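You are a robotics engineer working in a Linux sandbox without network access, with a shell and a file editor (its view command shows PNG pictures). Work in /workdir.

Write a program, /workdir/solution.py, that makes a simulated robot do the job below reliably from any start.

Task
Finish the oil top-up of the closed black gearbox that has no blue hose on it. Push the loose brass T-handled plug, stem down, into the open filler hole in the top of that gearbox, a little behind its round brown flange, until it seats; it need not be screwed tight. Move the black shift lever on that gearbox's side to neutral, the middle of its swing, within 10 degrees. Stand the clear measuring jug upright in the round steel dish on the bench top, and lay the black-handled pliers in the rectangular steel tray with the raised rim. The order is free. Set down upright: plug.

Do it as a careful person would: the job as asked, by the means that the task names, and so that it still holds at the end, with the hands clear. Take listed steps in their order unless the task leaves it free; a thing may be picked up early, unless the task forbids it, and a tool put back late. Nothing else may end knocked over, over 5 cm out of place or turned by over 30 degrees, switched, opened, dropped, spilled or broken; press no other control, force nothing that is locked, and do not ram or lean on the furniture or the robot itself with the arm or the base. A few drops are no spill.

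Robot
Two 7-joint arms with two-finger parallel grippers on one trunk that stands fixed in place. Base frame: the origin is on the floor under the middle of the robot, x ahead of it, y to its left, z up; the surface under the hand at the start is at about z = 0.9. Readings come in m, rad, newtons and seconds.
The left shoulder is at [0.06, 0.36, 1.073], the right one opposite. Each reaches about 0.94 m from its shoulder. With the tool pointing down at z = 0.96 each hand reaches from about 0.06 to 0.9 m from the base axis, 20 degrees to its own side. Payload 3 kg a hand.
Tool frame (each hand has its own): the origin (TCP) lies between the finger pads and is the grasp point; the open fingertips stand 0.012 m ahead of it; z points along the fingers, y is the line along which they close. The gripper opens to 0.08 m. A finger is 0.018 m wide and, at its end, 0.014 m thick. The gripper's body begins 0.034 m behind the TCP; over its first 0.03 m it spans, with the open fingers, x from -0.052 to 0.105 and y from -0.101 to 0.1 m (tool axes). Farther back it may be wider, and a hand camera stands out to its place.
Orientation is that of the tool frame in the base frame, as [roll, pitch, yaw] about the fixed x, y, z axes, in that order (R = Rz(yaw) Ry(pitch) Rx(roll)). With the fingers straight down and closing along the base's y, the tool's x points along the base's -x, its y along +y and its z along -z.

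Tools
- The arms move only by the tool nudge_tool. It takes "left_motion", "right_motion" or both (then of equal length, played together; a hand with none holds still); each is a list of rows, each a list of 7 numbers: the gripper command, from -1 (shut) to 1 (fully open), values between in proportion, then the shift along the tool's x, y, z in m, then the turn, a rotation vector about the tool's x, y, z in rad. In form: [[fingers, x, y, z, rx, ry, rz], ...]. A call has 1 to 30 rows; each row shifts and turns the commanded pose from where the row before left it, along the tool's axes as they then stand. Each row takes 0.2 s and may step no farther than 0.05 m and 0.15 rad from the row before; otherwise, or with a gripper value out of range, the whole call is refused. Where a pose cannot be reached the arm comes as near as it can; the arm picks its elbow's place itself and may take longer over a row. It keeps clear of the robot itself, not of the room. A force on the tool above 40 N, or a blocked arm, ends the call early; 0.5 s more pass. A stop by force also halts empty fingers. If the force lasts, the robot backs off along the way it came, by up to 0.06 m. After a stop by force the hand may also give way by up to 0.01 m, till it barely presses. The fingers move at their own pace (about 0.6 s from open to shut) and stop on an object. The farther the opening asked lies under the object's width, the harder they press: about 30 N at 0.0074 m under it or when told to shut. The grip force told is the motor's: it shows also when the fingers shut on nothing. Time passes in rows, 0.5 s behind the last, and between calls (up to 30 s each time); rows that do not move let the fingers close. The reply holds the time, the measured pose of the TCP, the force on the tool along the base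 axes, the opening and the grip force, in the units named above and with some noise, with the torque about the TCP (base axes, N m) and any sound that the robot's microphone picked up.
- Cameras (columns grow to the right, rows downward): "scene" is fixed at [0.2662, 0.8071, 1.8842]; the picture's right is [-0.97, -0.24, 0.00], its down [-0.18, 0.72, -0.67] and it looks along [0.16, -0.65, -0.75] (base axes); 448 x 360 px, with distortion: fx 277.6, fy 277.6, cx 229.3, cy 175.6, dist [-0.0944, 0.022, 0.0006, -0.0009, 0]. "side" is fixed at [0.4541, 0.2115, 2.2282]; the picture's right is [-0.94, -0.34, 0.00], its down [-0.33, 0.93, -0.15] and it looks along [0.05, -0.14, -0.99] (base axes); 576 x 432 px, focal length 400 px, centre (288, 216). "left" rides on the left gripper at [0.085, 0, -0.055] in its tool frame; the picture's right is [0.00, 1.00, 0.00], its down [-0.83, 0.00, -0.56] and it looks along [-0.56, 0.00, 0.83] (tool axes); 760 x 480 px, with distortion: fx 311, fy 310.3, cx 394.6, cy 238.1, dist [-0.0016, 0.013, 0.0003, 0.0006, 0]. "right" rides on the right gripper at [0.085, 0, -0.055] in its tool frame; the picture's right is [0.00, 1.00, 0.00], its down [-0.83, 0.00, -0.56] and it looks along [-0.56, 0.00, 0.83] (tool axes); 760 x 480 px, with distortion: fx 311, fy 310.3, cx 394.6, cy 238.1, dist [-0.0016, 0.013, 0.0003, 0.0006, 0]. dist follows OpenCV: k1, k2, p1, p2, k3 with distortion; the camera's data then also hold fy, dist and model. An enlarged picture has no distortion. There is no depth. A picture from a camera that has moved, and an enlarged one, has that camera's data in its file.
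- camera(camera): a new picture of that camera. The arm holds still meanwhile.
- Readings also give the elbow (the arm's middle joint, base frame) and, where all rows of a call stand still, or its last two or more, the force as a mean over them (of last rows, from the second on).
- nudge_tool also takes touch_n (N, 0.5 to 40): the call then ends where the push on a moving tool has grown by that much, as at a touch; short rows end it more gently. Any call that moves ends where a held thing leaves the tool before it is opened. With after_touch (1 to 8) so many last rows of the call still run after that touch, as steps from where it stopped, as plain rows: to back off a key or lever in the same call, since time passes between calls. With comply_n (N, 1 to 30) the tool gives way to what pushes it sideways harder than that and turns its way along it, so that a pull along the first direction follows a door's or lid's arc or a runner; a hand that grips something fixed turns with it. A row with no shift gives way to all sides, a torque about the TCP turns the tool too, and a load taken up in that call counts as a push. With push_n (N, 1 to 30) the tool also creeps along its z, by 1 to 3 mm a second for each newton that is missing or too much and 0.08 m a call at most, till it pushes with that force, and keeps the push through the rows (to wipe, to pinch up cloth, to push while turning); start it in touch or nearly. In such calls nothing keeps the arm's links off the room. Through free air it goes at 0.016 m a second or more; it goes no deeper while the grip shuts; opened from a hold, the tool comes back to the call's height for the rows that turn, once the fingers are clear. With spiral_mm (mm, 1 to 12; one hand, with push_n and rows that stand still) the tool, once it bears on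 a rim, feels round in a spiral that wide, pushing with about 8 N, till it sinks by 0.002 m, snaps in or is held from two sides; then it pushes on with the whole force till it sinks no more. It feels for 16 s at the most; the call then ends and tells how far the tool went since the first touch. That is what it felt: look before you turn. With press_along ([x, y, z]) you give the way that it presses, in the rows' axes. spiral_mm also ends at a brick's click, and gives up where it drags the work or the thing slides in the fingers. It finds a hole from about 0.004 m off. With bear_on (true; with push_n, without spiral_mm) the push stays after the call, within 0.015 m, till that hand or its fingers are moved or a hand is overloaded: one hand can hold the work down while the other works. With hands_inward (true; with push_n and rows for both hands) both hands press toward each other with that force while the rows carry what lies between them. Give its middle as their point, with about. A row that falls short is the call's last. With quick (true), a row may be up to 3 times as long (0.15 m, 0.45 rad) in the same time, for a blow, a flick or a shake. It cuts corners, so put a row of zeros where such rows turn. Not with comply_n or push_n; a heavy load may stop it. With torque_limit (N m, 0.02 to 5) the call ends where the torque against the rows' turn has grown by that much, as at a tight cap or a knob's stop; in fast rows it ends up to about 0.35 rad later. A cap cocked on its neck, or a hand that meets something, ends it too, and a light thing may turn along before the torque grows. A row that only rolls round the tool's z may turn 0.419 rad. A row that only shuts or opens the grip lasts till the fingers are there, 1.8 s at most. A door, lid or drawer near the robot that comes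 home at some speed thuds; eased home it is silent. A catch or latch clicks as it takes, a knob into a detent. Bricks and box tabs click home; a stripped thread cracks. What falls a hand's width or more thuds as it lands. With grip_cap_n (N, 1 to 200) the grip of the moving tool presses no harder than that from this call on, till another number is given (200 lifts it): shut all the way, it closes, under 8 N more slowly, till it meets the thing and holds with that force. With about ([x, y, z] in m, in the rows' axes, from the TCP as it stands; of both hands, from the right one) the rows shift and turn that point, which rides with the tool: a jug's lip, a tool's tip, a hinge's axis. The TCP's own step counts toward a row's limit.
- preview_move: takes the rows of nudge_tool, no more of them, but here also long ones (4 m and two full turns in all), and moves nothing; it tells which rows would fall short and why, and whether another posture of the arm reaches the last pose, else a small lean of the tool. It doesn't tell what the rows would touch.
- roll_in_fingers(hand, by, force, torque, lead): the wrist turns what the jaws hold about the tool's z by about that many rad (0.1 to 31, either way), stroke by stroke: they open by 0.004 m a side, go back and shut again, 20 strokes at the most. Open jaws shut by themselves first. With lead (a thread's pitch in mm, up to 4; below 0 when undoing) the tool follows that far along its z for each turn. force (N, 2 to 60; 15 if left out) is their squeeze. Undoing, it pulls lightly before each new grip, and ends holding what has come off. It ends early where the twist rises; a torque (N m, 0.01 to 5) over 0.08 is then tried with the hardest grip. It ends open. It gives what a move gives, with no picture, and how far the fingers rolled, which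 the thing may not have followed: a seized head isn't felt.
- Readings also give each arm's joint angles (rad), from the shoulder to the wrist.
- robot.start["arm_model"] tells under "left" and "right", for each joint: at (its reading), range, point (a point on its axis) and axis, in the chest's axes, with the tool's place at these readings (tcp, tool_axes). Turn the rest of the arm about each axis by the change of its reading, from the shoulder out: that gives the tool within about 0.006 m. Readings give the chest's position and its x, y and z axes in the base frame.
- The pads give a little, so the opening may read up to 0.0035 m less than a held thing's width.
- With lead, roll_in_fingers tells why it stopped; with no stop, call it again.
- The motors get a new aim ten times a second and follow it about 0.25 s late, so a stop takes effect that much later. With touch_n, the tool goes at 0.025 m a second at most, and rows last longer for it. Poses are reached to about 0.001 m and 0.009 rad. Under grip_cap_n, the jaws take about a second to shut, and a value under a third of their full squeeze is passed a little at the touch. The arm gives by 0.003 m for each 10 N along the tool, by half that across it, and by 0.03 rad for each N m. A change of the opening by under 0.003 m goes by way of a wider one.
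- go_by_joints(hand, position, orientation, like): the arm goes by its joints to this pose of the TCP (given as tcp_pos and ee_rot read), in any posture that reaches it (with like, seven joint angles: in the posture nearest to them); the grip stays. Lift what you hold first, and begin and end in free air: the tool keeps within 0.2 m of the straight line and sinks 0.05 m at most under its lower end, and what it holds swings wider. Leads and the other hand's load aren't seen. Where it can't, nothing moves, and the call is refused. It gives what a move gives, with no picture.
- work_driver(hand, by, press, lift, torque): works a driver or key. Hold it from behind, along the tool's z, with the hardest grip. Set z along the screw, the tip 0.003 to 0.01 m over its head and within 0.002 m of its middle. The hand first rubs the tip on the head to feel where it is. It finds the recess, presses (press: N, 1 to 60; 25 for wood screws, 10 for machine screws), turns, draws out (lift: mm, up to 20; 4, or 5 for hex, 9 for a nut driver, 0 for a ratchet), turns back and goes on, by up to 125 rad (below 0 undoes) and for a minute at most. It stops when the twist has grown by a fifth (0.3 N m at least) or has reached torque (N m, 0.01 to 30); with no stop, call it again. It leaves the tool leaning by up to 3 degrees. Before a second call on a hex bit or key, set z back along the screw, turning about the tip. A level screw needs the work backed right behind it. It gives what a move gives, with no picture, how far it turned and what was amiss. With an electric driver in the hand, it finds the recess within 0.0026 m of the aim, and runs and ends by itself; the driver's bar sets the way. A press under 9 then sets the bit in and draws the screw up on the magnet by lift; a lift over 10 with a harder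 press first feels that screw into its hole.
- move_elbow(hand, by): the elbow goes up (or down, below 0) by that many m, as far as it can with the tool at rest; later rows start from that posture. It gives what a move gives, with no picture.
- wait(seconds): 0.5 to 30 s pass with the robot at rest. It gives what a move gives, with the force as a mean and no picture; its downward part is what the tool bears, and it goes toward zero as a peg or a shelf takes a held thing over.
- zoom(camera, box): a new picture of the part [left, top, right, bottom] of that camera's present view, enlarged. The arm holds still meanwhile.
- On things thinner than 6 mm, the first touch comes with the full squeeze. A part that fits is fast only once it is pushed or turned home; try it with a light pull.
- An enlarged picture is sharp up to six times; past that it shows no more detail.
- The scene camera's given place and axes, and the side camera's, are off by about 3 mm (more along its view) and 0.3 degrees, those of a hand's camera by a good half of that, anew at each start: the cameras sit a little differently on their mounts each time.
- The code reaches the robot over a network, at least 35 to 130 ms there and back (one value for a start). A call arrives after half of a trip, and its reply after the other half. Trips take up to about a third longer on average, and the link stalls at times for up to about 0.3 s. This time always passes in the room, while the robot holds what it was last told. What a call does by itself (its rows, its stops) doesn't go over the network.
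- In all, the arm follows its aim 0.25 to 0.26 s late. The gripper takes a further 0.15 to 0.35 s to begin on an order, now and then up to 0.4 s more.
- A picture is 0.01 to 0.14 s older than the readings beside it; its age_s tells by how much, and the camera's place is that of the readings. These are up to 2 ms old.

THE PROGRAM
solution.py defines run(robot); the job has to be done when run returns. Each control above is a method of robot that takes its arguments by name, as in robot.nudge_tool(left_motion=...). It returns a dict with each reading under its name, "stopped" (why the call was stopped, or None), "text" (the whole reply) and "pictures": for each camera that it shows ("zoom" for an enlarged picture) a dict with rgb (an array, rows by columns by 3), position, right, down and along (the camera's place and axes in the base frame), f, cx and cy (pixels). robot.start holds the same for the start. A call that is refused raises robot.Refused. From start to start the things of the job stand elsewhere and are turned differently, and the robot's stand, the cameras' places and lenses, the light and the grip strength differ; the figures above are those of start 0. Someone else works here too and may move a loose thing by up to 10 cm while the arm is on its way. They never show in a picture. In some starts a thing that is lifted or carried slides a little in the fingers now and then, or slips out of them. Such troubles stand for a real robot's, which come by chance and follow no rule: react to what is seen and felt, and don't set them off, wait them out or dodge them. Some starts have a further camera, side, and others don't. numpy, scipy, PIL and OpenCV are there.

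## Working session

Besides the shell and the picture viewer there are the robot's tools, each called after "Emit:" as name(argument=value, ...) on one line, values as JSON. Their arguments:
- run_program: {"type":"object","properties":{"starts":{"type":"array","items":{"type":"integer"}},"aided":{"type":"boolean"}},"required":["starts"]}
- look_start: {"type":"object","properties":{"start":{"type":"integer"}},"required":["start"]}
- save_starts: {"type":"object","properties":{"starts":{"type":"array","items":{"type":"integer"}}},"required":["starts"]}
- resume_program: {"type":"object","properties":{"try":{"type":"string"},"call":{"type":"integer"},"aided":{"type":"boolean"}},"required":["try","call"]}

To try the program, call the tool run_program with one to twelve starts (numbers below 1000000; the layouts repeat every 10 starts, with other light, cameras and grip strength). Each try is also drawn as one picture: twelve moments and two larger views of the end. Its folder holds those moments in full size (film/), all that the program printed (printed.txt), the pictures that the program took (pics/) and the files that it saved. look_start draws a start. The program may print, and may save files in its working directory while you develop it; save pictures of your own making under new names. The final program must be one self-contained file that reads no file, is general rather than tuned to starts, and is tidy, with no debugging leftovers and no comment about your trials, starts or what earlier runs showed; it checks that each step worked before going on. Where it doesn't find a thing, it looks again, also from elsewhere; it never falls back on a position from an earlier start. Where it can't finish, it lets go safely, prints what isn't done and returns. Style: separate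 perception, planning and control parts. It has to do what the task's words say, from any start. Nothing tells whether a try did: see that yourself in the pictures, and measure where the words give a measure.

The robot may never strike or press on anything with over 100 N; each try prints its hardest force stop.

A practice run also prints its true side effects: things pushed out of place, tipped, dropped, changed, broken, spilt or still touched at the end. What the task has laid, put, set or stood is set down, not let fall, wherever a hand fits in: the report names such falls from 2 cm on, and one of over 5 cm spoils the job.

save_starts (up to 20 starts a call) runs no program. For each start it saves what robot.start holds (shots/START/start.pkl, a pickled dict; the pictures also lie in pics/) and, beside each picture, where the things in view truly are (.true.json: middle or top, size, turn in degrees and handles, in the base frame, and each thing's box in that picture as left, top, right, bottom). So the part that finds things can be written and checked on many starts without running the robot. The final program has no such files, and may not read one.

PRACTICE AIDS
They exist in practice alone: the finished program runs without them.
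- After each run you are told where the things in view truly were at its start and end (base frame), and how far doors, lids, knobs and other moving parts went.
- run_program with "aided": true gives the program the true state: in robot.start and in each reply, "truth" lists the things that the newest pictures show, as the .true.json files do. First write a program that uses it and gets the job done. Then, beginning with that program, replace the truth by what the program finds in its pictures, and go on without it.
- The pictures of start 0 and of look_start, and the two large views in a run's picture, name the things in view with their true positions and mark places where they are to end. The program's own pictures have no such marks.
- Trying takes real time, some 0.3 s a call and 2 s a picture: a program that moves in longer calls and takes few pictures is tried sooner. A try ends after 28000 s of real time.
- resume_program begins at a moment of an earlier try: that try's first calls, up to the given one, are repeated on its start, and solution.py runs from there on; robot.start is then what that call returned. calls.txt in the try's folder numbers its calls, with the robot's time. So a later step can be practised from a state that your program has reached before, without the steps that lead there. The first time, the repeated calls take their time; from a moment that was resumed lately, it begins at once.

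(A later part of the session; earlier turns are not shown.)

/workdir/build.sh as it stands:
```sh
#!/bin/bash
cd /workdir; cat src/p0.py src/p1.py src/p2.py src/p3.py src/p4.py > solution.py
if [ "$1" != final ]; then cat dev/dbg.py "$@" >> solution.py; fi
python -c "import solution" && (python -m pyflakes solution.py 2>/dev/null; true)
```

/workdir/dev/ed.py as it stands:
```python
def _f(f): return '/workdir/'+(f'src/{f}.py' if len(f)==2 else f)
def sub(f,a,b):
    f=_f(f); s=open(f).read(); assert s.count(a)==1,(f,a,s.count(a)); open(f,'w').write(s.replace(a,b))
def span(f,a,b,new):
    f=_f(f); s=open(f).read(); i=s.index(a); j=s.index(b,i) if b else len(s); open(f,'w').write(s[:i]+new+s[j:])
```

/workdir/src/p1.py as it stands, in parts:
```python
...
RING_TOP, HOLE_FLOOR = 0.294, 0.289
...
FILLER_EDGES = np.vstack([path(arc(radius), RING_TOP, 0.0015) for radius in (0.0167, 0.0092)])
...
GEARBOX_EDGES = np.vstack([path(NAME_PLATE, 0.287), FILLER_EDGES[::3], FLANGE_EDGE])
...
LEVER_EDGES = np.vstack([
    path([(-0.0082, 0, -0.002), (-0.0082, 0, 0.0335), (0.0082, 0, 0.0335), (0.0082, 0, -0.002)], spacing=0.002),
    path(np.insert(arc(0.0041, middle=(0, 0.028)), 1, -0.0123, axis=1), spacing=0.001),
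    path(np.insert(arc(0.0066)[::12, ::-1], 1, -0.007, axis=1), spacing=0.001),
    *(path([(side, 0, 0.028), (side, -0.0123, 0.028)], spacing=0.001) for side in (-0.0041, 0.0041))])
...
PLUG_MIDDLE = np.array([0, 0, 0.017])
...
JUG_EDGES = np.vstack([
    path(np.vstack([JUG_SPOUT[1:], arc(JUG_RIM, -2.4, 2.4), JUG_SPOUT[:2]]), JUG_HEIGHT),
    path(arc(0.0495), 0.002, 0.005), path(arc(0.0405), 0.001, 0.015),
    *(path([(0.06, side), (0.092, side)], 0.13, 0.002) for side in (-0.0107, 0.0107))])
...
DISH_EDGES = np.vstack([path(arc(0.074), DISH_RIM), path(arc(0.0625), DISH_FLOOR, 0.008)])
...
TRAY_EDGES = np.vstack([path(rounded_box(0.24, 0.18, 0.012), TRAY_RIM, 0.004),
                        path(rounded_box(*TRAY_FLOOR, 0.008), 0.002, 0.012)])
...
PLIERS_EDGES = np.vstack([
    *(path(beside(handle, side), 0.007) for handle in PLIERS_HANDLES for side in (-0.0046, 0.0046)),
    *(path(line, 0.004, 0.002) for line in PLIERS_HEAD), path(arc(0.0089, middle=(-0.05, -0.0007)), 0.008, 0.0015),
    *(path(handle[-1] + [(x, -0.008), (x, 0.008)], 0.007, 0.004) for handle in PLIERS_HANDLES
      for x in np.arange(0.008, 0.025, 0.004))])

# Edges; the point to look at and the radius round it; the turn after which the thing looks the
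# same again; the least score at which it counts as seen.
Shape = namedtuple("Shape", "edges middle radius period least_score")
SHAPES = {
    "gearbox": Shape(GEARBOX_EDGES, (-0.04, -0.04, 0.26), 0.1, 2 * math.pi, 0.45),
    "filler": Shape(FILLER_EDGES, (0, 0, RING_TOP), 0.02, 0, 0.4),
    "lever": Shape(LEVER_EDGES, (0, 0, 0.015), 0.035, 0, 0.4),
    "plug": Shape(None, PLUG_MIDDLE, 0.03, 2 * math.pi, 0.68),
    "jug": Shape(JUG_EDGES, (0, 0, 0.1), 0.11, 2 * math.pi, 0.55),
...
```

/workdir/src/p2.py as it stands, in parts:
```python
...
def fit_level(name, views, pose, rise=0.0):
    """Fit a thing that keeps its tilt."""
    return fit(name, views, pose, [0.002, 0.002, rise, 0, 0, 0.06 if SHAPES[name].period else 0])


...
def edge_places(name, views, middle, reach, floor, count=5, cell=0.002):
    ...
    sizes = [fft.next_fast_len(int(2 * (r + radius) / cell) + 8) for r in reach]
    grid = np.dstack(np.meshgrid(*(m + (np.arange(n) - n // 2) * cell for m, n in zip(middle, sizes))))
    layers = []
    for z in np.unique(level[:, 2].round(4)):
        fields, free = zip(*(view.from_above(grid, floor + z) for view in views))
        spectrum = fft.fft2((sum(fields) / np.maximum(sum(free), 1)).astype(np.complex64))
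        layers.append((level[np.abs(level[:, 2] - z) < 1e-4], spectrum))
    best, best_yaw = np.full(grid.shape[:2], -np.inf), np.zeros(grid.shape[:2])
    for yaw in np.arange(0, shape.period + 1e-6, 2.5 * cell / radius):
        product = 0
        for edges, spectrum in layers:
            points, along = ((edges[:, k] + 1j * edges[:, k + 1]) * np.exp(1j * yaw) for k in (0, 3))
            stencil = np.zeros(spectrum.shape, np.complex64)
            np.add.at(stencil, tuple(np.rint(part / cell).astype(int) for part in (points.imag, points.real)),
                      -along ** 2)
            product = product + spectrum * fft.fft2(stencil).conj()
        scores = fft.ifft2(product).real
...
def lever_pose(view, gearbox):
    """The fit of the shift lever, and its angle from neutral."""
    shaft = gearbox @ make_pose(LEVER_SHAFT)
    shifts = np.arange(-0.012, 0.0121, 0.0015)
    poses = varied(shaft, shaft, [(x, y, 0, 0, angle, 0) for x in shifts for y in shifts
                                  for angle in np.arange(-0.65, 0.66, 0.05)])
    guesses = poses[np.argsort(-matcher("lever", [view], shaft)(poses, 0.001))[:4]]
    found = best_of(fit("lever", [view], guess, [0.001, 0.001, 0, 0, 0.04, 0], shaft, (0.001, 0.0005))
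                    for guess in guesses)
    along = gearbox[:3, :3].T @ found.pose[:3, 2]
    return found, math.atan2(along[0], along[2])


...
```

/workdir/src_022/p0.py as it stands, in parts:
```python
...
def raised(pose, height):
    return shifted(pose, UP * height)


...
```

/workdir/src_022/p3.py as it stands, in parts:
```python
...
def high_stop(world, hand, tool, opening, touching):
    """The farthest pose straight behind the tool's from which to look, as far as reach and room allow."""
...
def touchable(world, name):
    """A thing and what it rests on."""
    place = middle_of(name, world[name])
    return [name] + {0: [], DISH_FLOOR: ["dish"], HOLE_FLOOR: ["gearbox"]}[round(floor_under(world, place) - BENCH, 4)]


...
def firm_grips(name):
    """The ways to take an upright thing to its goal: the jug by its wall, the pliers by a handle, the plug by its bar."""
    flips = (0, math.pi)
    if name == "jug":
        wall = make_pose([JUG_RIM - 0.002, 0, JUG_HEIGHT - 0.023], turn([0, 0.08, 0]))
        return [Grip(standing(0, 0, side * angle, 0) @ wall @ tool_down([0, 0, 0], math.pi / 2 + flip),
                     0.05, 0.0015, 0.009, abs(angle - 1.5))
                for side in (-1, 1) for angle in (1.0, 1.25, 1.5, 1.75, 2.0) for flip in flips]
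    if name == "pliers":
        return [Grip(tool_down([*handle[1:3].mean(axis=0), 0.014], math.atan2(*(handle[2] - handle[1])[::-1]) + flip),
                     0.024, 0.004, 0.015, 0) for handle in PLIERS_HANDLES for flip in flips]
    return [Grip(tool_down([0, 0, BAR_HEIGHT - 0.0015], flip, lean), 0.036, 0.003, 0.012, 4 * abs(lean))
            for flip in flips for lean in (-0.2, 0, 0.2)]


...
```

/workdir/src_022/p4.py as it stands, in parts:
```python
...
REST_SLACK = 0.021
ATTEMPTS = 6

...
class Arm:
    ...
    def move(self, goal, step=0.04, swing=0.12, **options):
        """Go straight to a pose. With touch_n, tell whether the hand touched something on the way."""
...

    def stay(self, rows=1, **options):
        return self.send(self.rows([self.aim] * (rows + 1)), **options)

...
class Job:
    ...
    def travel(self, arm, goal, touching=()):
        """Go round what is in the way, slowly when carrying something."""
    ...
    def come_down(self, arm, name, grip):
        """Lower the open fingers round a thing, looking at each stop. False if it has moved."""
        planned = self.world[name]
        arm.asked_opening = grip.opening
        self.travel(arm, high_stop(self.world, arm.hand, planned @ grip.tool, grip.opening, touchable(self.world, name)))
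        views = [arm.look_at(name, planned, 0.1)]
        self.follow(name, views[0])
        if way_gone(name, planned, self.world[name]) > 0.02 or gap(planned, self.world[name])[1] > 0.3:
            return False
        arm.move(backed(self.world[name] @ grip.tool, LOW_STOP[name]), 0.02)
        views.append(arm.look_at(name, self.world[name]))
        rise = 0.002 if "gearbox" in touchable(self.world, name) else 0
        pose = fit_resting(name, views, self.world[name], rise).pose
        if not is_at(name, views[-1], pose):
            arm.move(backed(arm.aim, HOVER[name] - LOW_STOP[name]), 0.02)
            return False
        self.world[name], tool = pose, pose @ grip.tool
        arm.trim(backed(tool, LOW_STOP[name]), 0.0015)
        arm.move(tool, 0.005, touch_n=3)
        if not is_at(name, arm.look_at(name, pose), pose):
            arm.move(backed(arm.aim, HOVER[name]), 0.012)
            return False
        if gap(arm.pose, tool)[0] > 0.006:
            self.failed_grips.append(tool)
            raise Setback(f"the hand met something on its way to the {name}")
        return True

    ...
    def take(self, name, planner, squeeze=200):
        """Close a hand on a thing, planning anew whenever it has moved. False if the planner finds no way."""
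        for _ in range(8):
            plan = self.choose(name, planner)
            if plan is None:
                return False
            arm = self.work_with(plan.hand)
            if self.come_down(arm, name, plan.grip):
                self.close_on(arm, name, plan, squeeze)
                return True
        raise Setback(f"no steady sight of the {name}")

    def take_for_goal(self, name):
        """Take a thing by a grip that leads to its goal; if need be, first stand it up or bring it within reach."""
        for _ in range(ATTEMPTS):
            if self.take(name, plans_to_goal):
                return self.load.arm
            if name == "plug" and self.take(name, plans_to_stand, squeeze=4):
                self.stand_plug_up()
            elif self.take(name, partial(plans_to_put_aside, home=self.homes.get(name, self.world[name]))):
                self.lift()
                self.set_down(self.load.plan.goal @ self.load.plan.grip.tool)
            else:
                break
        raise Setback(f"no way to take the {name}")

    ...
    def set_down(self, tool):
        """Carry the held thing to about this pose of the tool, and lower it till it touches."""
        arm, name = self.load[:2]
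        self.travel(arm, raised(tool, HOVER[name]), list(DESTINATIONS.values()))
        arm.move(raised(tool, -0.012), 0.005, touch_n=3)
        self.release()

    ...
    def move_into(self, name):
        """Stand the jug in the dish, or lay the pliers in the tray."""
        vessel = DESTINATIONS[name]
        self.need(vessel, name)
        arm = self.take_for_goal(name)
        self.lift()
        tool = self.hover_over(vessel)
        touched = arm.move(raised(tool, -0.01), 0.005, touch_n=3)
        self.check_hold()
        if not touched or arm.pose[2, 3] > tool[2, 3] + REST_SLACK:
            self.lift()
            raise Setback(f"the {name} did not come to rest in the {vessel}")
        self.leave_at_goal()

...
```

```bash
cd /workdir/dev && cat > e2.py <<'E'
from ed import *
sub('p2','shifts = np.arange(-0.012, 0.0121, 0.0015)','shifts = np.arange(-0.015, 0.0151, 0.0015)')
sub('p1','''# Edges; the point to look at and the radius round it; the turn after which the thing looks the
# same again; the least score at which it counts as seen.
Shape = namedtuple("Shape", "edges middle radius period least_score")''',
'''# Edges; the point to look at and the radius round it; how far either way its yaw is searched (the
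# gearbox has its filler behind its flange); the least score at which it counts as seen.
Shape = namedtuple("Shape", "edges middle radius yaw_range least_score")''')
span('p1','    "gearbox": Shape(','}\n\n# Boxes','''    "gearbox": Shape(GEARBOX_EDGES, (-0.04, -0.04, 0.26), 0.1, math.pi / 2, 0.45),
    "filler": Shape(FILLER_EDGES, (0, 0, RING_TOP), 0.02, 0, 0.4),
    "lever": Shape(LEVER_EDGES, (0, 0, 0.015), 0.035, 0, 0.5),
    "plug": Shape(None, PLUG_MIDDLE, 0.03, math.pi, 0.68),
    "jug": Shape(JUG_EDGES, (0, 0, 0.1), 0.11, math.pi, 0.55),
    "dish": Shape(DISH_EDGES, (0, 0, 0.03), 0.08, 0, 0.65),
    "tray": Shape(TRAY_EDGES, (0, 0, 0.01), 0.15, math.pi / 2, 0.65),
    "pliers": Shape(PLIERS_EDGES, (-0.01, 0, 0.007), 0.1, math.pi, 0.52),
''')
sub('p2','0.06 if SHAPES[name].period else 0','0.06 if SHAPES[name].yaw_range else 0')
sub('p2','np.arange(0, shape.period + 1e-6, 2.5 * cell / radius)','np.arange(-shape.yaw_range, shape.yaw_range + 1e-6, 2.5 * cell / radius)')
sub('p4','ATTEMPTS = 6','ATTEMPTS = 8')
sub('p4','''        for _ in range(8):
            plan = self.choose''','''        for _ in range(ATTEMPTS):
            plan = self.choose''')
sub('p4','''    def stay(self, rows=1''','''    def feel_down(self, goal):
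        """Go down to a pose and a little beyond, gently at the end. Tell whether the hand touched something."""
        return self.move(raised(goal, 0.012), 0.005, touch_n=3) or self.move(raised(goal, -0.012), 0.002, touch_n=3)

    def stay(self, rows=1''')
sub('p4','''        arm.move(raised(tool, -0.012), 0.005, touch_n=3)
''','''        arm.feel_down(tool)
''')
sub('p4','touched = arm.move(raised(tool, -0.01), 0.005, touch_n=3)','touched = arm.feel_down(tool)')
sub('p4','''        self.travel(arm, high_stop(self.world, arm.hand, planned @ grip.tool, grip.opening, touchable(self.world, name)))
''','''        stop = high_stop(self.world, arm.hand, planned @ grip.tool, grip.opening, touchable(self.world, name))
        self.travel(arm, stop)
''')
sub('p3','"""The ways to take an upright thing to its goal: the jug by its wall, the pliers by a handle, the plug by its bar."""','"""The ways to take an upright thing: the jug by its wall, the pliers by a handle, the plug by its bar."""')
E
python e2.py && cd .. && ./build.sh && awk 'length>120{print FILENAME": "FNR}' src/*.py
```

```text
(no output)
```

Emit:
run_program(starts=[70,71,72,73,74,75,76,77,78,79], aided=true)

```text
start 70: the program ran to its end; ended at 146 s after 128 calls; force stops 0; side effects: none; picture: runs/023_start70/film.png
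truly, at the start (base frame, m): oil filler plug middle [0.44, 0.15, 0.918], turned -90.0 degrees; bolted gearbox middle [0.686, 0.03, 1.065], turned 90.0 degrees; bolted shift lever middle [0.615, -0.067, 1.171], turned to 31.9 degrees (shut -32.0, open 32.0); measuring jug middle [0.402, -0.18, 0.972], turned -129.0 degrees; parts dish top [0.611, -0.368, 0.914], turned -177.0 degrees; circlip pliers middle [0.571, 0.369, 0.905], turned -90.0 degrees; drying tray top [0.4, 0.416, 0.901], turned 95.0 degrees; inner mounting bolt middle [0.7, -0.157, 1.148], turned to 0.0 degrees (shut 0.0, open 14283.0); bolted output coupling middle [0.52, 0.01, 1.112], turned to 0.0 degrees (shut 0.0, open 360.0); bolt shank middle [0.7, -0.12, 1.148], slid to 0.0 (shut 0.0, open 0.063); outer mounting bolt middle [0.7, 0.233, 1.149], turned to 0.0 degrees (shut 0.0, open 9474.0); bolt shank middle [0.7, 0.207, 1.149], slid to 0.0 (shut 0.0, open 0.042)
truly, at the end (base frame, m): oil filler plug middle [0.617, 0.046, 1.208], turned -89.0 degrees; bolted gearbox middle [0.686, 0.03, 1.065], turned 90.0 degrees; bolted shift lever middle [0.611, -0.067, 1.172], turned to 0.0 degrees (shut -32.0, open 32.0); measuring jug middle [0.594, -0.382, 0.986], turned -142.0 degrees; parts dish top [0.611, -0.368, 0.914], turned -177.0 degrees; circlip pliers middle [0.414, 0.418, 0.909], turned -78.0 degrees; drying tray top [0.4, 0.416, 0.901], turned 95.0 degrees; bolted output coupling middle [0.52, 0.01, 1.112], turned to 0.0 degrees (shut 0.0, open 360.0); outer mounting bolt middle [0.7, 0.233, 1.149], turned to 0.0 degrees (shut 0.0, open 9474.0)
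truly, parts that move: bolted shift lever turns from -32 (shut) to 32 (open) degrees: 31.9 at the start, -0.1 to 31.9 on the way, 0 at the end; inner mounting bolt turns from 0 (shut) to 14283 (open) degrees: 0 at the start, 0 to 0 on the way, 0 at the end; bolted output coupling turns from 0 (shut) to 360 (open) degrees: 0 at the start, 0 to 0 on the way, 0 at the end; bolt shank slides from 0 (shut) to 63 (open) mm: 0 at the start, 0 to 0 on the way, 0 at the end; outer mounting bolt turns from 0 (shut) to 9474 (open) degrees: 0 at the start, 0 to 0 on the way, 0 at the end; bolt shank slides from 0 (shut) to 42 (open) mm: 0 at the start, 0 to 0 on the way, 0 at the end; bolted input shaft turns from 0 (shut) to 360 (open) degrees: 0 at the start, 0 to 0 on the way, 0 at the end; spanners drawer slides from 0 (shut) to 400 (open) mm: 0 at the start, 0 to 0 on the way, 0 at the end

start 71: the program ran to its end; ended at 155 s after 139 calls; force stops 0; side effects: none; picture: runs/023_start71/film.png
truly, at the start (base frame, m): oil filler plug middle [0.39, 0.1, 0.918], turned -90.0 degrees; bolted gearbox middle [0.636, -0.02, 1.065], turned 90.0 degrees; bolted shift lever middle [0.565, -0.118, 1.171], turned to 31.9 degrees (shut -32.0, open 32.0); measuring jug middle [0.27, -0.122, 0.972], turned -90.0 degrees; parts dish top [0.62, -0.314, 0.914], turned -57.0 degrees; circlip pliers middle [0.522, 0.319, 0.905], turned -90.0 degrees; drying tray top [0.336, 0.28, 0.901], turned 15.0 degrees; outer mounting bolt middle [0.65, 0.183, 1.149], turned to 0.0 degrees (shut 0.0, open 9474.0); bolt shank middle [0.65, 0.157, 1.149], slid to 0.0 (shut 0.0, open 0.042); bolted output coupling middle [0.47, -0.04, 1.112], turned to 0.0 degrees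 (shut 0.0, open 360.0); clutch spring middle [0.812, 0.247, 1.189], turned -82.0 degrees; clutch spring middle [0.8, 0.337, 1.195], turned -82.0 degrees
truly, at the end (base frame, m): oil filler plug middle [0.567, -0.004, 1.208], turned -89.0 degrees; bolted gearbox middle [0.636, -0.02, 1.065], turned 90.0 degrees; bolted shift lever middle [0.561, -0.118, 1.172], turned to -0.0 degrees (shut -32.0, open 32.0); measuring jug middle [0.615, -0.317, 0.986], turned -134.0 degrees; parts dish top [0.62, -0.314, 0.914], turned -57.0 degrees; circlip pliers middle [0.345, 0.267, 0.909], turned -159.0 degrees; drying tray top [0.335, 0.28, 0.901], turned 14.0 degrees; bolted output coupling middle [0.47, -0.04, 1.112], turned to 0.0 degrees (shut 0.0, open 360.0); inner mounting bolt middle [0.65, -0.207, 1.148], turned to 0.0 degrees (shut 0.0, open 14283.0); bolt shank middle [0.65, -0.17, 1.148], slid to 0.0 (shut 0.0, open 0.063); outer mounting bolt middle [0.65, 0.183, 1.149], turned to 0.0 degrees (shut 0.0, open 9474.0); bolt shank middle [0.65, 0.157, 1.149], slid to 0.0 (shut 0.0, open 0.042)
truly, parts that move: bolted shift lever turns from -32 (shut) to 32 (open) degrees: 31.9 at the start, -0.5 to 31.9 on the way, -0 at the end; outer mounting bolt turns from 0 (shut) to 9474 (open) degrees: 0 at the start, 0 to 0 on the way, 0 at the end; bolt shank slides from 0 (shut) to 42 (open) mm: 0 at the start, 0 to 0 on the way, 0 at the end; bolted output coupling turns from 0 (shut) to 360 (open) degrees: 0 at the start, 0 to 0 on the way, 0 at the end; inner mounting bolt turns from 0 (shut) to 14283 (open) degrees: 0 at the start, 0 to 0 on the way, 0 at the end; bolt shank slides from 0 (shut) to 63 (open) mm: 0 at the start, 0 to 0 on the way, 0 at the end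; bolted input shaft turns from 0 (shut) to 360 (open) degrees: 0 at the start, 0 to 0 on the way, 0 at the end; spanners drawer slides from 0 (shut) to 400 (open) mm: 0 at the start, 0 to 0 on the way, 0 at the end

start 72: the program ran to its end; ended at 164 s after 137 calls; force stops 0; side effects: none; picture: runs/023_start72/film.png
truly, at the start (base frame, m): oil filler plug middle [0.44, 0.2, 0.918], turned -90.0 degrees; bolted gearbox middle [0.686, 0.08, 1.065], turned 90.0 degrees; bolted shift lever middle [0.615, -0.018, 1.171], turned to 31.9 degrees (shut -32.0, open 32.0); measuring jug middle [0.35, -0.194, 0.972], turned -8.0 degrees; parts dish top [0.672, -0.245, 0.914], turned 101.0 degrees; circlip pliers middle [0.572, 0.419, 0.905], turned -90.0 degrees; drying tray top [0.373, 0.48, 0.901], turned -7.0 degrees; bolted output coupling middle [0.52, 0.06, 1.112], turned to 0.0 degrees (shut 0.0, open 360.0)
truly, at the end (base frame, m): oil filler plug middle [0.617, 0.096, 1.208], turned -89.0 degrees; bolted gearbox middle [0.686, 0.08, 1.065], turned 90.0 degrees; bolted shift lever middle [0.611, -0.018, 1.172], turned to 0.0 degrees (shut -32.0, open 32.0); measuring jug middle [0.669, -0.247, 0.986], turned -141.0 degrees; parts dish top [0.672, -0.245, 0.914], turned 101.0 degrees; circlip pliers middle [0.375, 0.498, 0.909], turned 0.0 degrees; drying tray top [0.372, 0.481, 0.901], turned -6.0 degrees; bolted output coupling middle [0.52, 0.06, 1.112], turned to 0.0 degrees (shut 0.0, open 360.0); outer mounting bolt middle [0.7, 0.283, 1.149], turned to 0.0 degrees (shut 0.0, open 9474.0); bolt shank middle [0.7, 0.256, 1.149], slid to 0.0 (shut 0.0, open 0.042)
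truly, parts that move: bolted shift lever turns from -32 (shut) to 32 (open) degrees: 31.9 at the start, 0 to 31.9 on the way, 0 at the end; bolted output coupling turns from 0 (shut) to 360 (open) degrees: 0 at the start, 0 to 0 on the way, 0 at the end; outer mounting bolt turns from 0 (shut) to 9474 (open) degrees: 0 at the start, 0 to 0 on the way, 0 at the end; bolt shank slides from 0 (shut) to 42 (open) mm: 0 at the start, 0 to 0 on the way, 0 at the end; inner mounting bolt turns from 0 (shut) to 14283 (open) degrees: 0 at the start, 0 to 0 on the way, 0 at the end; bolt shank slides from 0 (shut) to 63 (open) mm: 0 at the start, 0 to 0 on the way, 0 at the end; bolted input shaft turns from 0 (shut) to 360 (open) degrees: 0 at the start, 0 to 0 on the way, 0 at the end; heater dial turns from 0 (shut) to 90 (open) degrees: 0 at the start, 0 to 0 on the way, 0 at the end

start 73: the program ran to its end; ended at 168 s after 135 calls; force stops 0; side effects: none; picture: runs/023_start73/film.png
truly, at the start (base frame, m): oil filler plug middle [0.44, 0.0, 0.918], turned -90.0 degrees; bolted gearbox middle [0.686, -0.12, 1.065], turned 90.0 degrees; bolted shift lever middle [0.615, -0.217, 1.171], turned to 31.9 degrees (shut -32.0, open 32.0); measuring jug middle [0.372, -0.318, 0.972], turned 71.0 degrees; parts dish top [0.623, -0.459, 0.914], turned -153.0 degrees; circlip pliers middle [0.571, 0.219, 0.905], turned -90.0 degrees; drying tray top [0.42, 0.194, 0.901], turned -83.0 degrees; bolted output coupling middle [0.52, -0.14, 1.112], turned to 0.0 degrees (shut 0.0, open 360.0); bolt shank middle [0.7, 0.057, 1.149], slid to 0.0 (shut 0.0, open 0.042); outer mounting bolt middle [0.7, 0.083, 1.149], turned to 0.0 degrees (shut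 0.0, open 9474.0)
truly, at the end (base frame, m): oil filler plug middle [0.616, -0.104, 1.208], turned -89.0 degrees; bolted gearbox middle [0.686, -0.12, 1.065], turned 90.0 degrees; bolted shift lever middle [0.611, -0.217, 1.172], turned to -0.0 degrees (shut -32.0, open 32.0); measuring jug middle [0.614, -0.451, 0.986], turned 139.0 degrees; parts dish top [0.623, -0.459, 0.914], turned -153.0 degrees; circlip pliers middle [0.433, 0.195, 0.909], turned -76.0 degrees; drying tray top [0.42, 0.194, 0.901], turned -83.0 degrees; bolted output coupling middle [0.52, -0.14, 1.112], turned to 0.0 degrees (shut 0.0, open 360.0); bolt shank middle [0.7, -0.27, 1.148], slid to 0.0 (shut 0.0, open 0.063); inner mounting bolt middle [0.7, -0.307, 1.148], turned to 0.0 degrees (shut 0.0, open 14283.0)
truly, parts that move: bolted shift lever turns from -32 (shut) to 32 (open) degrees: 31.9 at the start, -0.1 to 31.9 on the way, -0 at the end; bolted output coupling turns from 0 (shut) to 360 (open) degrees: 0 at the start, 0 to 0 on the way, 0 at the end; bolt shank slides from 0 (shut) to 42 (open) mm: 0 at the start, 0 to 0 on the way, 0 at the end; outer mounting bolt turns from 0 (shut) to 9474 (open) degrees: 0 at the start, 0 to 0 on the way, 0 at the end; bolt shank slides from 0 (shut) to 63 (open) mm: 0 at the start, 0 to 0 on the way, 0 at the end; inner mounting bolt turns from 0 (shut) to 14283 (open) degrees: 0 at the start, 0 to 0 on the way, 0 at the end; bolted input shaft turns from 0 (shut) to 360 (open) degrees: 0 at the start, 0 to 0 on the way, 0 at the end; spanners drawer slides from 0 (shut) to 400 (open) mm: 0 at the start, 0 to 0 on the way, 0 at the end

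start 74: the program ran to its end; ended at 170 s after 131 calls; force stops 0; side effects: none; picture: runs/023_start74/film.png
truly, at the start (base frame, m): oil filler plug middle [0.39, 0.15, 0.918], turned -90.0 degrees; bolted gearbox middle [0.636, 0.03, 1.065], turned 90.0 degrees; bolted shift lever middle [0.565, -0.068, 1.171], turned to 31.9 degrees (shut -32.0, open 32.0); measuring jug middle [0.291, -0.18, 0.972], turned -3.0 degrees; parts dish top [0.549, -0.299, 0.914], turned 85.0 degrees; circlip pliers middle [0.522, 0.369, 0.905], turned -90.0 degrees; drying tray top [0.347, 0.283, 0.901], turned -176.0 degrees; bolt shank middle [0.65, -0.12, 1.148], slid to 0.0 (shut 0.0, open 0.063); inner mounting bolt middle [0.65, -0.157, 1.148], turned to 0.0 degrees (shut 0.0, open 14283.0); bolted output coupling middle [0.47, 0.01, 1.112], turned to 0.0 degrees (shut 0.0, open 360.0); bolt shank middle [0.65, 0.207, 1.149], slid to 0.0 (shut 0.0, open 0.042); outer mounting bolt middle [0.65, 0.233, 1.149], turned to 0.0 degrees (shut 0.0, open 9474.0); clutch spring middle [0.812, 0.297, 1.189], turned -82.0 degrees; bolted input shaft middle [0.796, 0.01, 1.112], turned to 0.0 degrees (shut 0.0, open 360.0)
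truly, at the end (base frame, m): oil filler plug middle [0.567, 0.046, 1.208], turned -90.0 degrees; bolted gearbox middle [0.636, 0.03, 1.065], turned 90.0 degrees; bolted shift lever middle [0.561, -0.068, 1.172], turned to -0.0 degrees (shut -32.0, open 32.0); measuring jug middle [0.54, -0.289, 0.986], turned 141.0 degrees; parts dish top [0.549, -0.299, 0.914], turned 85.0 degrees; circlip pliers middle [0.35, 0.265, 0.909], turned -170.0 degrees; drying tray top [0.347, 0.283, 0.901], turned -176.0 degrees; bolted output coupling middle [0.47, 0.01, 1.112], turned to 0.0 degrees (shut 0.0, open 360.0); outer mounting bolt middle [0.65, 0.233, 1.149], turned to 0.0 degrees (shut 0.0, open 9474.0); bolt shank middle [0.65, 0.207, 1.149], slid to 0.0 (shut 0.0, open 0.042); inner mounting bolt middle [0.65, -0.157, 1.148], turned to 0.0 degrees (shut 0.0, open 14283.0); bolt shank middle [0.65, -0.12, 1.148], slid to 0.0 (shut 0.0, open 0.063)
truly, parts that move: bolted shift lever turns from -32 (shut) to 32 (open) degrees: 31.9 at the start, -0.1 to 31.9 on the way, -0 at the end; bolt shank slides from 0 (shut) to 63 (open) mm: 0 at the start, 0 to 0 on the way, 0 at the end; inner mounting bolt turns from 0 (shut) to 14283 (open) degrees: 0 at the start, 0 to 0 on the way, 0 at the end; bolted output coupling turns from 0 (shut) to 360 (open) degrees: 0 at the start, 0 to 0 on the way, 0 at the end; bolt shank slides from 0 (shut) to 42 (open) mm: 0 at the start, 0 to 0 on the way, 0 at the end; outer mounting bolt turns from 0 (shut) to 9474 (open) degrees: 0 at the start, 0 to 0 on the way, 0 at the end; bolted input shaft turns from 0 (shut) to 360 (open) degrees: 0 at the start, 0 to 0 on the way, 0 at the end; spanners drawer slides from 0 (shut) to 400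 (open) mm: 0 at the start, 0 to 0 on the way, 0 at the end

start 75: the program ran to its end; ended at 247 s after 205 calls; force stops 0; side effects: none; picture: runs/023_start75/film.png
truly, at the start (base frame, m): oil filler plug middle [0.44, 0.2, 0.918], turned -90.0 degrees; bolted gearbox middle [0.686, 0.08, 1.065], turned 90.0 degrees; bolted shift lever middle [0.615, -0.018, 1.171], turned to 31.9 degrees (shut -32.0, open 32.0); measuring jug middle [0.44, -0.122, 0.972], turned 98.0 degrees; parts dish top [0.665, -0.194, 0.914], turned -163.0 degrees; circlip pliers middle [0.572, 0.419, 0.905], turned -90.0 degrees; drying tray top [0.41, 0.505, 0.901], turned 96.0 degrees; bolted output coupling middle [0.52, 0.06, 1.112], turned to 0.0 degrees (shut 0.0, open 360.0); outer mounting bolt middle [0.7, 0.283, 1.149], turned to 0.0 degrees (shut 0.0, open 9474.0); bolt shank middle [0.7, 0.256, 1.149], slid to 0.0 (shut 0.0, open 0.042)
truly, at the end (base frame, m): oil filler plug middle [0.617, 0.096, 1.208], turned 0.0 degrees; bolted gearbox middle [0.686, 0.08, 1.065], turned 90.0 degrees; bolted shift lever middle [0.611, -0.018, 1.172], turned to -0.0 degrees (shut -32.0, open 32.0); measuring jug middle [0.654, -0.184, 0.986], turned 136.0 degrees; parts dish top [0.665, -0.194, 0.914], turned -163.0 degrees; circlip pliers middle [0.429, 0.505, 0.909], turned -77.0 degrees; drying tray top [0.41, 0.505, 0.901], turned 96.0 degrees; bolted output coupling middle [0.52, 0.06, 1.112], turned to 0.0 degrees (shut 0.0, open 360.0); bolt shank middle [0.7, 0.256, 1.149], slid to 0.0 (shut 0.0, open 0.042); outer mounting bolt middle [0.7, 0.283, 1.149], turned to 0.0 degrees (shut 0.0, open 9474.0)
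truly, parts that move: bolted shift lever turns from -32 (shut) to 32 (open) degrees: 31.9 at the start, -0.1 to 31.9 on the way, -0 at the end; bolted output coupling turns from 0 (shut) to 360 (open) degrees: 0 at the start, 0 to 0 on the way, 0 at the end; outer mounting bolt turns from 0 (shut) to 9474 (open) degrees: 0 at the start, 0 to 0 on the way, 0 at the end; bolt shank slides from 0 (shut) to 42 (open) mm: 0 at the start, 0 to 0 on the way, 0 at the end; bolt shank slides from 0 (shut) to 63 (open) mm: 0 at the start, 0 to 0 on the way, 0 at the end; inner mounting bolt turns from 0 (shut) to 14283 (open) degrees: 0 at the start, 0 to 0 on the way, 0 at the end; bolted input shaft turns from 0 (shut) to 360 (open) degrees: 0 at the start, 0 to 0 on the way, 0 at the end; spanners drawer slides from 0 (shut) to 400 (open) mm: 0 at the start, 0 to 0 on the way, 0 at the end
plug: stopped in row 9 (left hand): the held thing left the tool; the commanded pose is now the measured one
plug: stopped in row 6 (left hand): the held thing left the tool; the commanded pose is now the measured one

start 76: the program ran to its end; ended at 685 s after 439 calls; force stops 0; side effects: oil jug tipped; oil jug is still touched; picture: runs/023_start76/film.png
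truly, at the start (base frame, m): oil filler plug middle [0.39, 0.15, 0.918], turned -90.0 degrees; bolted gearbox middle [0.636, 0.03, 1.065], turned 90.0 degrees; bolted shift lever middle [0.565, -0.068, 1.171], turned to 31.9 degrees (shut -32.0, open 32.0); measuring jug middle [0.338, -0.207, 0.972], turned -91.0 degrees; parts dish top [0.53, -0.348, 0.914], turned 157.0 degrees; circlip pliers middle [0.522, 0.369, 0.905], turned -90.0 degrees; drying tray top [0.345, 0.454, 0.901], turned 89.0 degrees; outer mounting bolt middle [0.65, 0.233, 1.149], turned to 0.0 degrees (shut 0.0, open 9474.0); bolt shank middle [0.65, 0.207, 1.149], slid to 0.0 (shut 0.0, open 0.042); bolted output coupling middle [0.47, 0.01, 1.112], turned to 0.0 degrees (shut 0.0, open 360.0); clutch spring middle [0.812, 0.297, 1.189], turned -82.0 degrees; clutch spring middle [0.8, 0.387, 1.195], turned -82.0 degrees; clutch spring middle [0.815, 0.275, 1.165], turned -82.0 degrees; clutch spring middle [0.796, 0.413, 1.174], turned -82.0 degrees; clutch spring middle [0.817, 0.265, 1.142], turned -82.0 degrees
truly, at the end (base frame, m): oil filler plug middle [0.567, 0.046, 1.208], turned -62.0 degrees; bolted gearbox middle [0.636, 0.03, 1.065], turned 90.0 degrees; bolted shift lever middle [0.561, -0.068, 1.172], turned to 0.0 degrees (shut -32.0, open 32.0); measuring jug middle [-0.015, -0.113, 0.788], turned -121.0 degrees; parts dish top [0.53, -0.348, 0.914], turned 157.0 degrees; circlip pliers middle [0.361, 0.454, 0.909], turned -84.0 degrees; drying tray top [0.345, 0.454, 0.901], turned 89.0 degrees; bolted output coupling middle [0.47, 0.01, 1.112], turned to 0.0 degrees (shut 0.0, open 360.0); outer mounting bolt middle [0.65, 0.233, 1.149], turned to 0.0 degrees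 (shut 0.0, open 9474.0); bolt shank middle [0.65, 0.207, 1.149], slid to 0.0 (shut 0.0, open 0.042); inner mounting bolt middle [0.65, -0.157, 1.148], turned to 0.0 degrees (shut 0.0, open 14283.0); bolt shank middle [0.65, -0.12, 1.148], slid to 0.0 (shut 0.0, open 0.063)
truly, parts that move: bolted shift lever turns from -32 (shut) to 32 (open) degrees: 31.9 at the start, 0 to 31.9 on the way, 0 at the end; outer mounting bolt turns from 0 (shut) to 9474 (open) degrees: 0 at the start, 0 to 0 on the way, 0 at the end; bolt shank slides from 0 (shut) to 42 (open) mm: 0 at the start, 0 to 0 on the way, 0 at the end; bolted output coupling turns from 0 (shut) to 360 (open) degrees: 0 at the start, 0 to 0 on the way, 0 at the end; inner mounting bolt turns from 0 (shut) to 14283 (open) degrees: 0 at the start, 0 to 0 on the way, 0 at the end; bolt shank slides from 0 (shut) to 63 (open) mm: 0 at the start, 0 to 0 on the way, 0 at the end; bolted input shaft turns from 0 (shut) to 360 (open) degrees: 0 at the start, 0 to 0 on the way, 0 at the end; spanners drawer slides from 0 (shut) to 400 (open) mm: 0 at the start, 0 to 0 on the way, 0 at the end
jug: stopped in row 3 (right hand): the held thing left the tool; the commanded pose is now the measured one
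jug: no jug where expected
jug: no jug where expected
jug: no jug found
jug: no jug found
jug: no jug where expected
jug: no jug found
jug: no jug found
plug: stopped in row 8 (left hand): the held thing left the tool; the commanded pose is now the measured one
Not done: the jug does not stand in the dish

start 77: the program ran to its end; ended at 164 s after 136 calls; force stops 0; side effects: none; picture: runs/023_start77/film.png
truly, at the start (base frame, m): oil filler plug middle [0.44, 0.0, 0.918], turned -90.0 degrees; bolted gearbox middle [0.686, -0.12, 1.065], turned 90.0 degrees; bolted shift lever middle [0.615, -0.218, 1.171], turned to 31.9 degrees (shut -32.0, open 32.0); measuring jug middle [0.444, -0.181, 0.972], turned -77.0 degrees; parts dish top [0.651, -0.411, 0.914], turned 127.0 degrees; circlip pliers middle [0.572, 0.219, 0.905], turned -90.0 degrees; drying tray top [0.383, 0.43, 0.901], turned 116.0 degrees; bolted output coupling middle [0.52, -0.14, 1.112], turned to 0.0 degrees (shut 0.0, open 360.0)
truly, at the end (base frame, m): oil filler plug middle [0.617, -0.104, 1.208], turned -90.0 degrees; bolted gearbox middle [0.686, -0.12, 1.065], turned 90.0 degrees; bolted shift lever middle [0.611, -0.218, 1.172], turned to 0.0 degrees (shut -32.0, open 32.0); measuring jug middle [0.639, -0.418, 0.986], turned -136.0 degrees; parts dish top [0.651, -0.411, 0.914], turned 127.0 degrees; circlip pliers middle [0.394, 0.432, 0.909], turned -58.0 degrees; drying tray top [0.383, 0.43, 0.901], turned 116.0 degrees; bolted output coupling middle [0.52, -0.14, 1.112], turned to 0.0 degrees (shut 0.0, open 360.0); bolt shank middle [0.7, -0.27, 1.148], slid to 0.0 (shut 0.0, open 0.063); inner mounting bolt middle [0.7, -0.307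, 1.148], turned to 0.0 degrees (shut 0.0, open 14283.0)
truly, parts that move: bolted shift lever turns from -32 (shut) to 32 (open) degrees: 31.9 at the start, 0 to 31.9 on the way, 0 at the end; bolted output coupling turns from 0 (shut) to 360 (open) degrees: 0 at the start, 0 to 0 on the way, 0 at the end; bolt shank slides from 0 (shut) to 63 (open) mm: 0 at the start, 0 to 0 on the way, 0 at the end; inner mounting bolt turns from 0 (shut) to 14283 (open) degrees: 0 at the start, 0 to 0 on the way, 0 at the end; bolted input shaft turns from 0 (shut) to 360 (open) degrees: 0 at the start, 0 to 0 on the way, 0 at the end; bolt shank slides from 0 (shut) to 42 (open) mm: 0 at the start, 0 to 0 on the way, 0 at the end; outer mounting bolt turns from 0 (shut) to 9474 (open) degrees: 0 at the start, 0 to 0 on the way, 0 at the end; spanners drawer slides from 0 (shut) to 400 (open) mm: 0 at the start, 0 to 0 on the way, 0 at the end

start 78: the program ran to its end; ended at 257 s after 209 calls; force stops 0; side effects: none; picture: runs/023_start78/film.png
truly, at the start (base frame, m): oil filler plug middle [0.39, 0.2, 0.918], turned -90.0 degrees; bolted gearbox middle [0.636, 0.08, 1.065], turned 90.0 degrees; bolted shift lever middle [0.565, -0.018, 1.171], turned to 31.9 degrees (shut -32.0, open 32.0); measuring jug middle [0.318, -0.184, 0.972], turned 169.0 degrees; parts dish top [0.622, -0.226, 0.914], turned 16.0 degrees; circlip pliers middle [0.522, 0.419, 0.905], turned -90.0 degrees; drying tray top [0.318, 0.469, 0.901], turned 172.0 degrees; bolted output coupling middle [0.47, 0.06, 1.112], turned to 0.0 degrees (shut 0.0, open 360.0); bolt shank middle [0.65, 0.257, 1.149], slid to 0.0 (shut 0.0, open 0.042); outer mounting bolt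 middle [0.65, 0.283, 1.149], turned to 0.0 degrees (shut 0.0, open 9474.0); bolt shank middle [0.65, -0.07, 1.148], slid to 0.0 (shut 0.0, open 0.063); inner mounting bolt middle [0.65, -0.107, 1.148], turned to 0.0 degrees (shut 0.0, open 14283.0)
truly, at the end (base frame, m): oil filler plug middle [0.567, 0.096, 1.208], turned -179.0 degrees; bolted gearbox middle [0.636, 0.08, 1.065], turned 90.0 degrees; bolted shift lever middle [0.561, -0.018, 1.172], turned to 0.0 degrees (shut -32.0, open 32.0); measuring jug middle [0.605, -0.226, 0.986], turned 163.0 degrees; parts dish top [0.622, -0.226, 0.914], turned 16.0 degrees; circlip pliers middle [0.323, 0.483, 0.909], turned 179.0 degrees; drying tray top [0.318, 0.469, 0.901], turned 172.0 degrees; bolted output coupling middle [0.47, 0.06, 1.112], turned to 0.0 degrees (shut 0.0, open 360.0); outer mounting bolt middle [0.65, 0.283, 1.149], turned to 0.0 degrees (shut 0.0, open 9474.0); bolt shank middle [0.65, 0.257, 1.149], slid to 0.0 (shut 0.0, open 0.042); inner mounting bolt middle [0.65, -0.107, 1.148], turned to 0.0 degrees (shut 0.0, open 14283.0)
truly, parts that move: bolted shift lever turns from -32 (shut) to 32 (open) degrees: 31.9 at the start, 0 to 31.9 on the way, 0 at the end; bolted output coupling turns from 0 (shut) to 360 (open) degrees: 0 at the start, 0 to 0 on the way, 0 at the end; bolt shank slides from 0 (shut) to 42 (open) mm: 0 at the start, 0 to 0 on the way, 0 at the end; outer mounting bolt turns from 0 (shut) to 9474 (open) degrees: 0 at the start, 0 to 0 on the way, 0 at the end; bolt shank slides from 0 (shut) to 63 (open) mm: 0 at the start, 0 to 0 on the way, 0 at the end; inner mounting bolt turns from 0 (shut) to 14283 (open) degrees: 0 at the start, 0 to 0 on the way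, 0 at the end; bolted input shaft turns from 0 (shut) to 360 (open) degrees: 0 at the start, 0 to 0 on the way, 0 at the end; heater dial turns from 0 (shut) to 90 (open) degrees: 0 at the start, 0 to 0 on the way, 0 at the end
pliers: stopped in row 7 (left hand): the held thing left the tool; the commanded pose is now the measured one
plug: stopped in row 12 (left hand): the held thing left the tool; the commanded pose is now the measured one

start 79: the program ran to its end; ended at 164 s after 131 calls; force stops 0; side effects: none; picture: runs/023_start79/film.png
truly, at the start (base frame, m): oil filler plug middle [0.44, 0.2, 0.918], turned -90.0 degrees; bolted gearbox middle [0.686, 0.08, 1.065], turned 90.0 degrees; bolted shift lever middle [0.615, -0.017, 1.171], turned to 31.9 degrees (shut -32.0, open 32.0); measuring jug middle [0.386, -0.092, 0.972], turned 137.0 degrees; parts dish top [0.6, -0.23, 0.914], turned -80.0 degrees; circlip pliers middle [0.571, 0.419, 0.905], turned -90.0 degrees; drying tray top [0.38, 0.454, 0.901], turned 28.0 degrees; bolted output coupling middle [0.52, 0.06, 1.112], turned to 0.0 degrees (shut 0.0, open 360.0); inner mounting bolt middle [0.7, -0.107, 1.148], turned to 0.0 degrees (shut 0.0, open 14283.0); bolt shank middle [0.7, -0.07, 1.148], slid to 0.0 (shut 0.0, open 0.063)
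truly, at the end (base frame, m): oil filler plug middle [0.617, 0.096, 1.208], turned -88.0 degrees; bolted gearbox middle [0.686, 0.08, 1.065], turned 90.0 degrees; bolted shift lever middle [0.611, -0.017, 1.172], turned to -0.0 degrees (shut -32.0, open 32.0); measuring jug middle [0.589, -0.223, 0.986], turned 138.0 degrees; parts dish top [0.6, -0.23, 0.914], turned -80.0 degrees; circlip pliers middle [0.387, 0.441, 0.909], turned -147.0 degrees; drying tray top [0.38, 0.454, 0.901], turned 28.0 degrees; bolted output coupling middle [0.52, 0.06, 1.112], turned to 0.0 degrees (shut 0.0, open 360.0); outer mounting bolt middle [0.7, 0.283, 1.149], turned to 0.0 degrees (shut 0.0, open 9474.0); bolt shank middle [0.7, 0.257, 1.149], slid to 0.0 (shut 0.0, open 0.042)
truly, parts that move: bolted shift lever turns from -32 (shut) to 32 (open) degrees: 31.9 at the start, -0.2 to 31.9 on the way, -0 at the end; bolted output coupling turns from 0 (shut) to 360 (open) degrees: 0 at the start, 0 to 0 on the way, 0 at the end; inner mounting bolt turns from 0 (shut) to 14283 (open) degrees: 0 at the start, 0 to 0 on the way, 0 at the end; bolt shank slides from 0 (shut) to 63 (open) mm: 0 at the start, 0 to 0 on the way, 0 at the end; bolt shank slides from 0 (shut) to 42 (open) mm: 0 at the start, 0 to 0 on the way, 0 at the end; outer mounting bolt turns from 0 (shut) to 9474 (open) degrees: 0 at the start, 0 to 0 on the way, 0 at the end; bolted input shaft turns from 0 (shut) to 360 (open) degrees: 0 at the start, 0 to 0 on the way, 0 at the end; spanners drawer slides from 0 (shut) to 400 (open) mm: 0 at the start, 0 to 0 on the way, 0 at the end
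```

```bash
cd /workdir && awk -F'[][ ]+' '{n=$2+0} n>=30 && n<=62' runs/023_start76/log.txt | grep -v "  fit \[.*\] 0\.[0-5]" | grep -v "sight 1" | cut -c1-190 | head -60
```

```text
[ 30  42.3]    mv r 8  [ 0.2718 -0.1957  1.1316] w 0.0506 j7 -0.894  
[ 31  42.3]   fit [31] 0.83 jug (0.3385,-0.1907,0.9000) y-89 t0 err[ 0.2  1.8 -0. ] 2
[ 31  42.3]   fit [31] 0.83 jug (0.3385,-0.1907,0.9000) y-89 t0 err[ 0.2  1.8 -0. ] 2
[ 31  42.3]   fit [31] 0.91 jug (0.3376,-0.1912,0.9009) y-90 t1 err[-0.7  1.3  0.9] 1
[ 31  42.3]   fit [31] 0.91 jug (0.3378,-0.1915,0.9010) y-90 t1 err[-0.5  1.   1. ] 1
[ 32  44.7]    mv r 4  [ 0.277  -0.1959  1.0666] w 0.0506 j7 -0.909  
[ 33  44.7]   fit [31, 33] 0.73 jug (0.3386,-0.1909,0.9000) y-89 t0 err[0.3 1.6 0. ] 2
[ 33  44.7]   fit [31, 33] 0.87 jug (0.3379,-0.1917,0.9013) y-90 t1 err[-0.4  0.8  1.3] 1
[ 33  44.7]   fit [31, 33] 0.87 jug (0.3378,-0.1914,0.9012) y-90 t1 err[-0.4  1.1  1.2] 1
[ 33  44.7]   fit [33] 0.64 jug (0.3388,-0.1912,0.9000) y-89 t0 err[0.6 1.3 0. ] 2
[ 34  47.9]    mv r 10 {'touch_n': 3} [ 0.2806 -0.1967  1.022 ] w 0.0506 j7 -0.909  
[ 35  47.9]   fit [35] 0.65 jug (0.3385,-0.1917,0.9000) y-89 t0 err[0.2 0.8 0. ] 2
[ 36  49.6]    mv r 1 {'grip_cap_n': 200} [ 0.2806 -0.1967  1.0222] w 0.004 j7 -0.916  
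[ 37  51.2]    mv r 5  [ 0.2764 -0.1967  1.0765] w 0.004 j7 -0.92  
[ 39  52.2]    mv r 1  [ 0.2767 -0.1966  1.0911] w 0.0042 j7 -0.92  
[ 40  53.4]    mv r 11  [ 0.3007 -0.2101  1.09  ] w 0.0 j7 -0.901 STOP stopped in row 3 (right hand): the held thing left the tool; the commanded pose is now the measured one ['heard: thud']
[ 40  53.4] PRINT jug: stopped in row 3 (right hand): the held thing left the tool; the commanded pose is now the measured one
[ 41  54.6]    mv r 1 {'grip_cap_n': 200} [ 0.2989 -0.2097  1.0903] w 0.0249 j7 -0.899  
[ 42  57.1]    mv r 9 {'touch_n': 8} [ 0.2957 -0.2099  1.1353] w 0.0249 j7 -0.901  
[ 43  60.5]    mv r 14  [ 0.3077 -0.2702  1.3703] w 0.0249 j7 0.253  
[ 44  62.1]    mv r 1 {'grip_cap_n': 200} [ 0.3076 -0.2702  1.3702] w 0.08 j7 0.251  
[ 46  62.1] sight 2 [0.45, 0.43, 0.28, 0.27, 0.23] jug (0.4953,-0.5200,0.9000) y130 t0 err[ 503.9 -419.4  209. ] -109 3.5s
[ 46  62.1] sight 2 [0.37, 0.31, 0.21, 0.19, 0.19] jug (0.4672,-0.3322,0.9000) y118 t0 err[ 475.7 -231.7  209. ] -121 0.6s
[ 47  62.1]   fit [47] 0.62 jug (0.5072,-0.5305,0.9052) y134 t6 err[ 515.7 -430.   214.2] -105
[ 48  62.1]   fit [48] 0.61 jug (0.4680,-0.3321,0.9000) y-134 t0 err[ 476.6 -231.5  209. ] -13
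[ 48  62.1]   fit [48] 0.61 jug (0.4680,-0.3321,0.9000) y-134 t0 err[ 476.5 -231.5  209. ] -13
[ 48  62.1]   fit [48] 0.64 jug (0.4698,-0.3343,0.8971) y-134 t1 err[ 478.4 -233.8  206.1] -13
[ 49  62.1]   fit [49] 0.60 jug (0.4680,-0.3321,0.9000) y-134 t0 err[ 476.5 -231.6  209. ] -13
[ 49  62.1]   fit [49] 0.64 jug (0.4697,-0.3363,0.8969) y-134 t1 err[ 478.3 -235.7  205.9] -13
[ 51  70.4]    mv r 5  [ 0.4675 -0.2007  1.3708] w 0.08 j7 0.332  
[ 52  72.5]    mv l 5  [0.4688 0.2004 1.3702] w 0.0799 j7 0.326  
[ 54  72.5] sight 4 [0.27, 0.27, 0.26, 0.21, 0.17] jug (0.3106,0.2587,0.9000) y-129 t0 err[319.1 359.2 209. ] -8 4.4s
[ 54  72.5] sight 4 [0.23, 0.21, 0.19, 0.17, 0.16] jug (0.4670,-0.3321,0.9000) y133 t0 err[ 475.6 -231.5  209. ] -106 0.8s
[ 55  72.5]   fit [55] 0.64 jug (0.4977,-0.3191,0.8971) y157 t1 err[ 506.2 -218.5  206.1] -82
[ 57  80.9]    mv l 6  [0.2483 0.1413 1.3003] w 0.0799 j7 0.527  
[ 58  82.7]    mv r 6  [ 0.2482 -0.1401  1.2994] w 0.08 j7 0.541  
[ 60  82.7] sight 4 [0.26, 0.25, 0.22, 0.21, 0.2] jug (0.7703,0.5583,0.9000) y74 t0 err[778.8 658.8 209. ] -165 4.9s
[ 60  82.7] sight 4 [0.19, 0.19, 0.17, 0.16, 0.14] jug (0.2513,-0.2639,0.9000) y-89 t0 err[ 259.9 -163.4  209. ] 32 0.8s
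```

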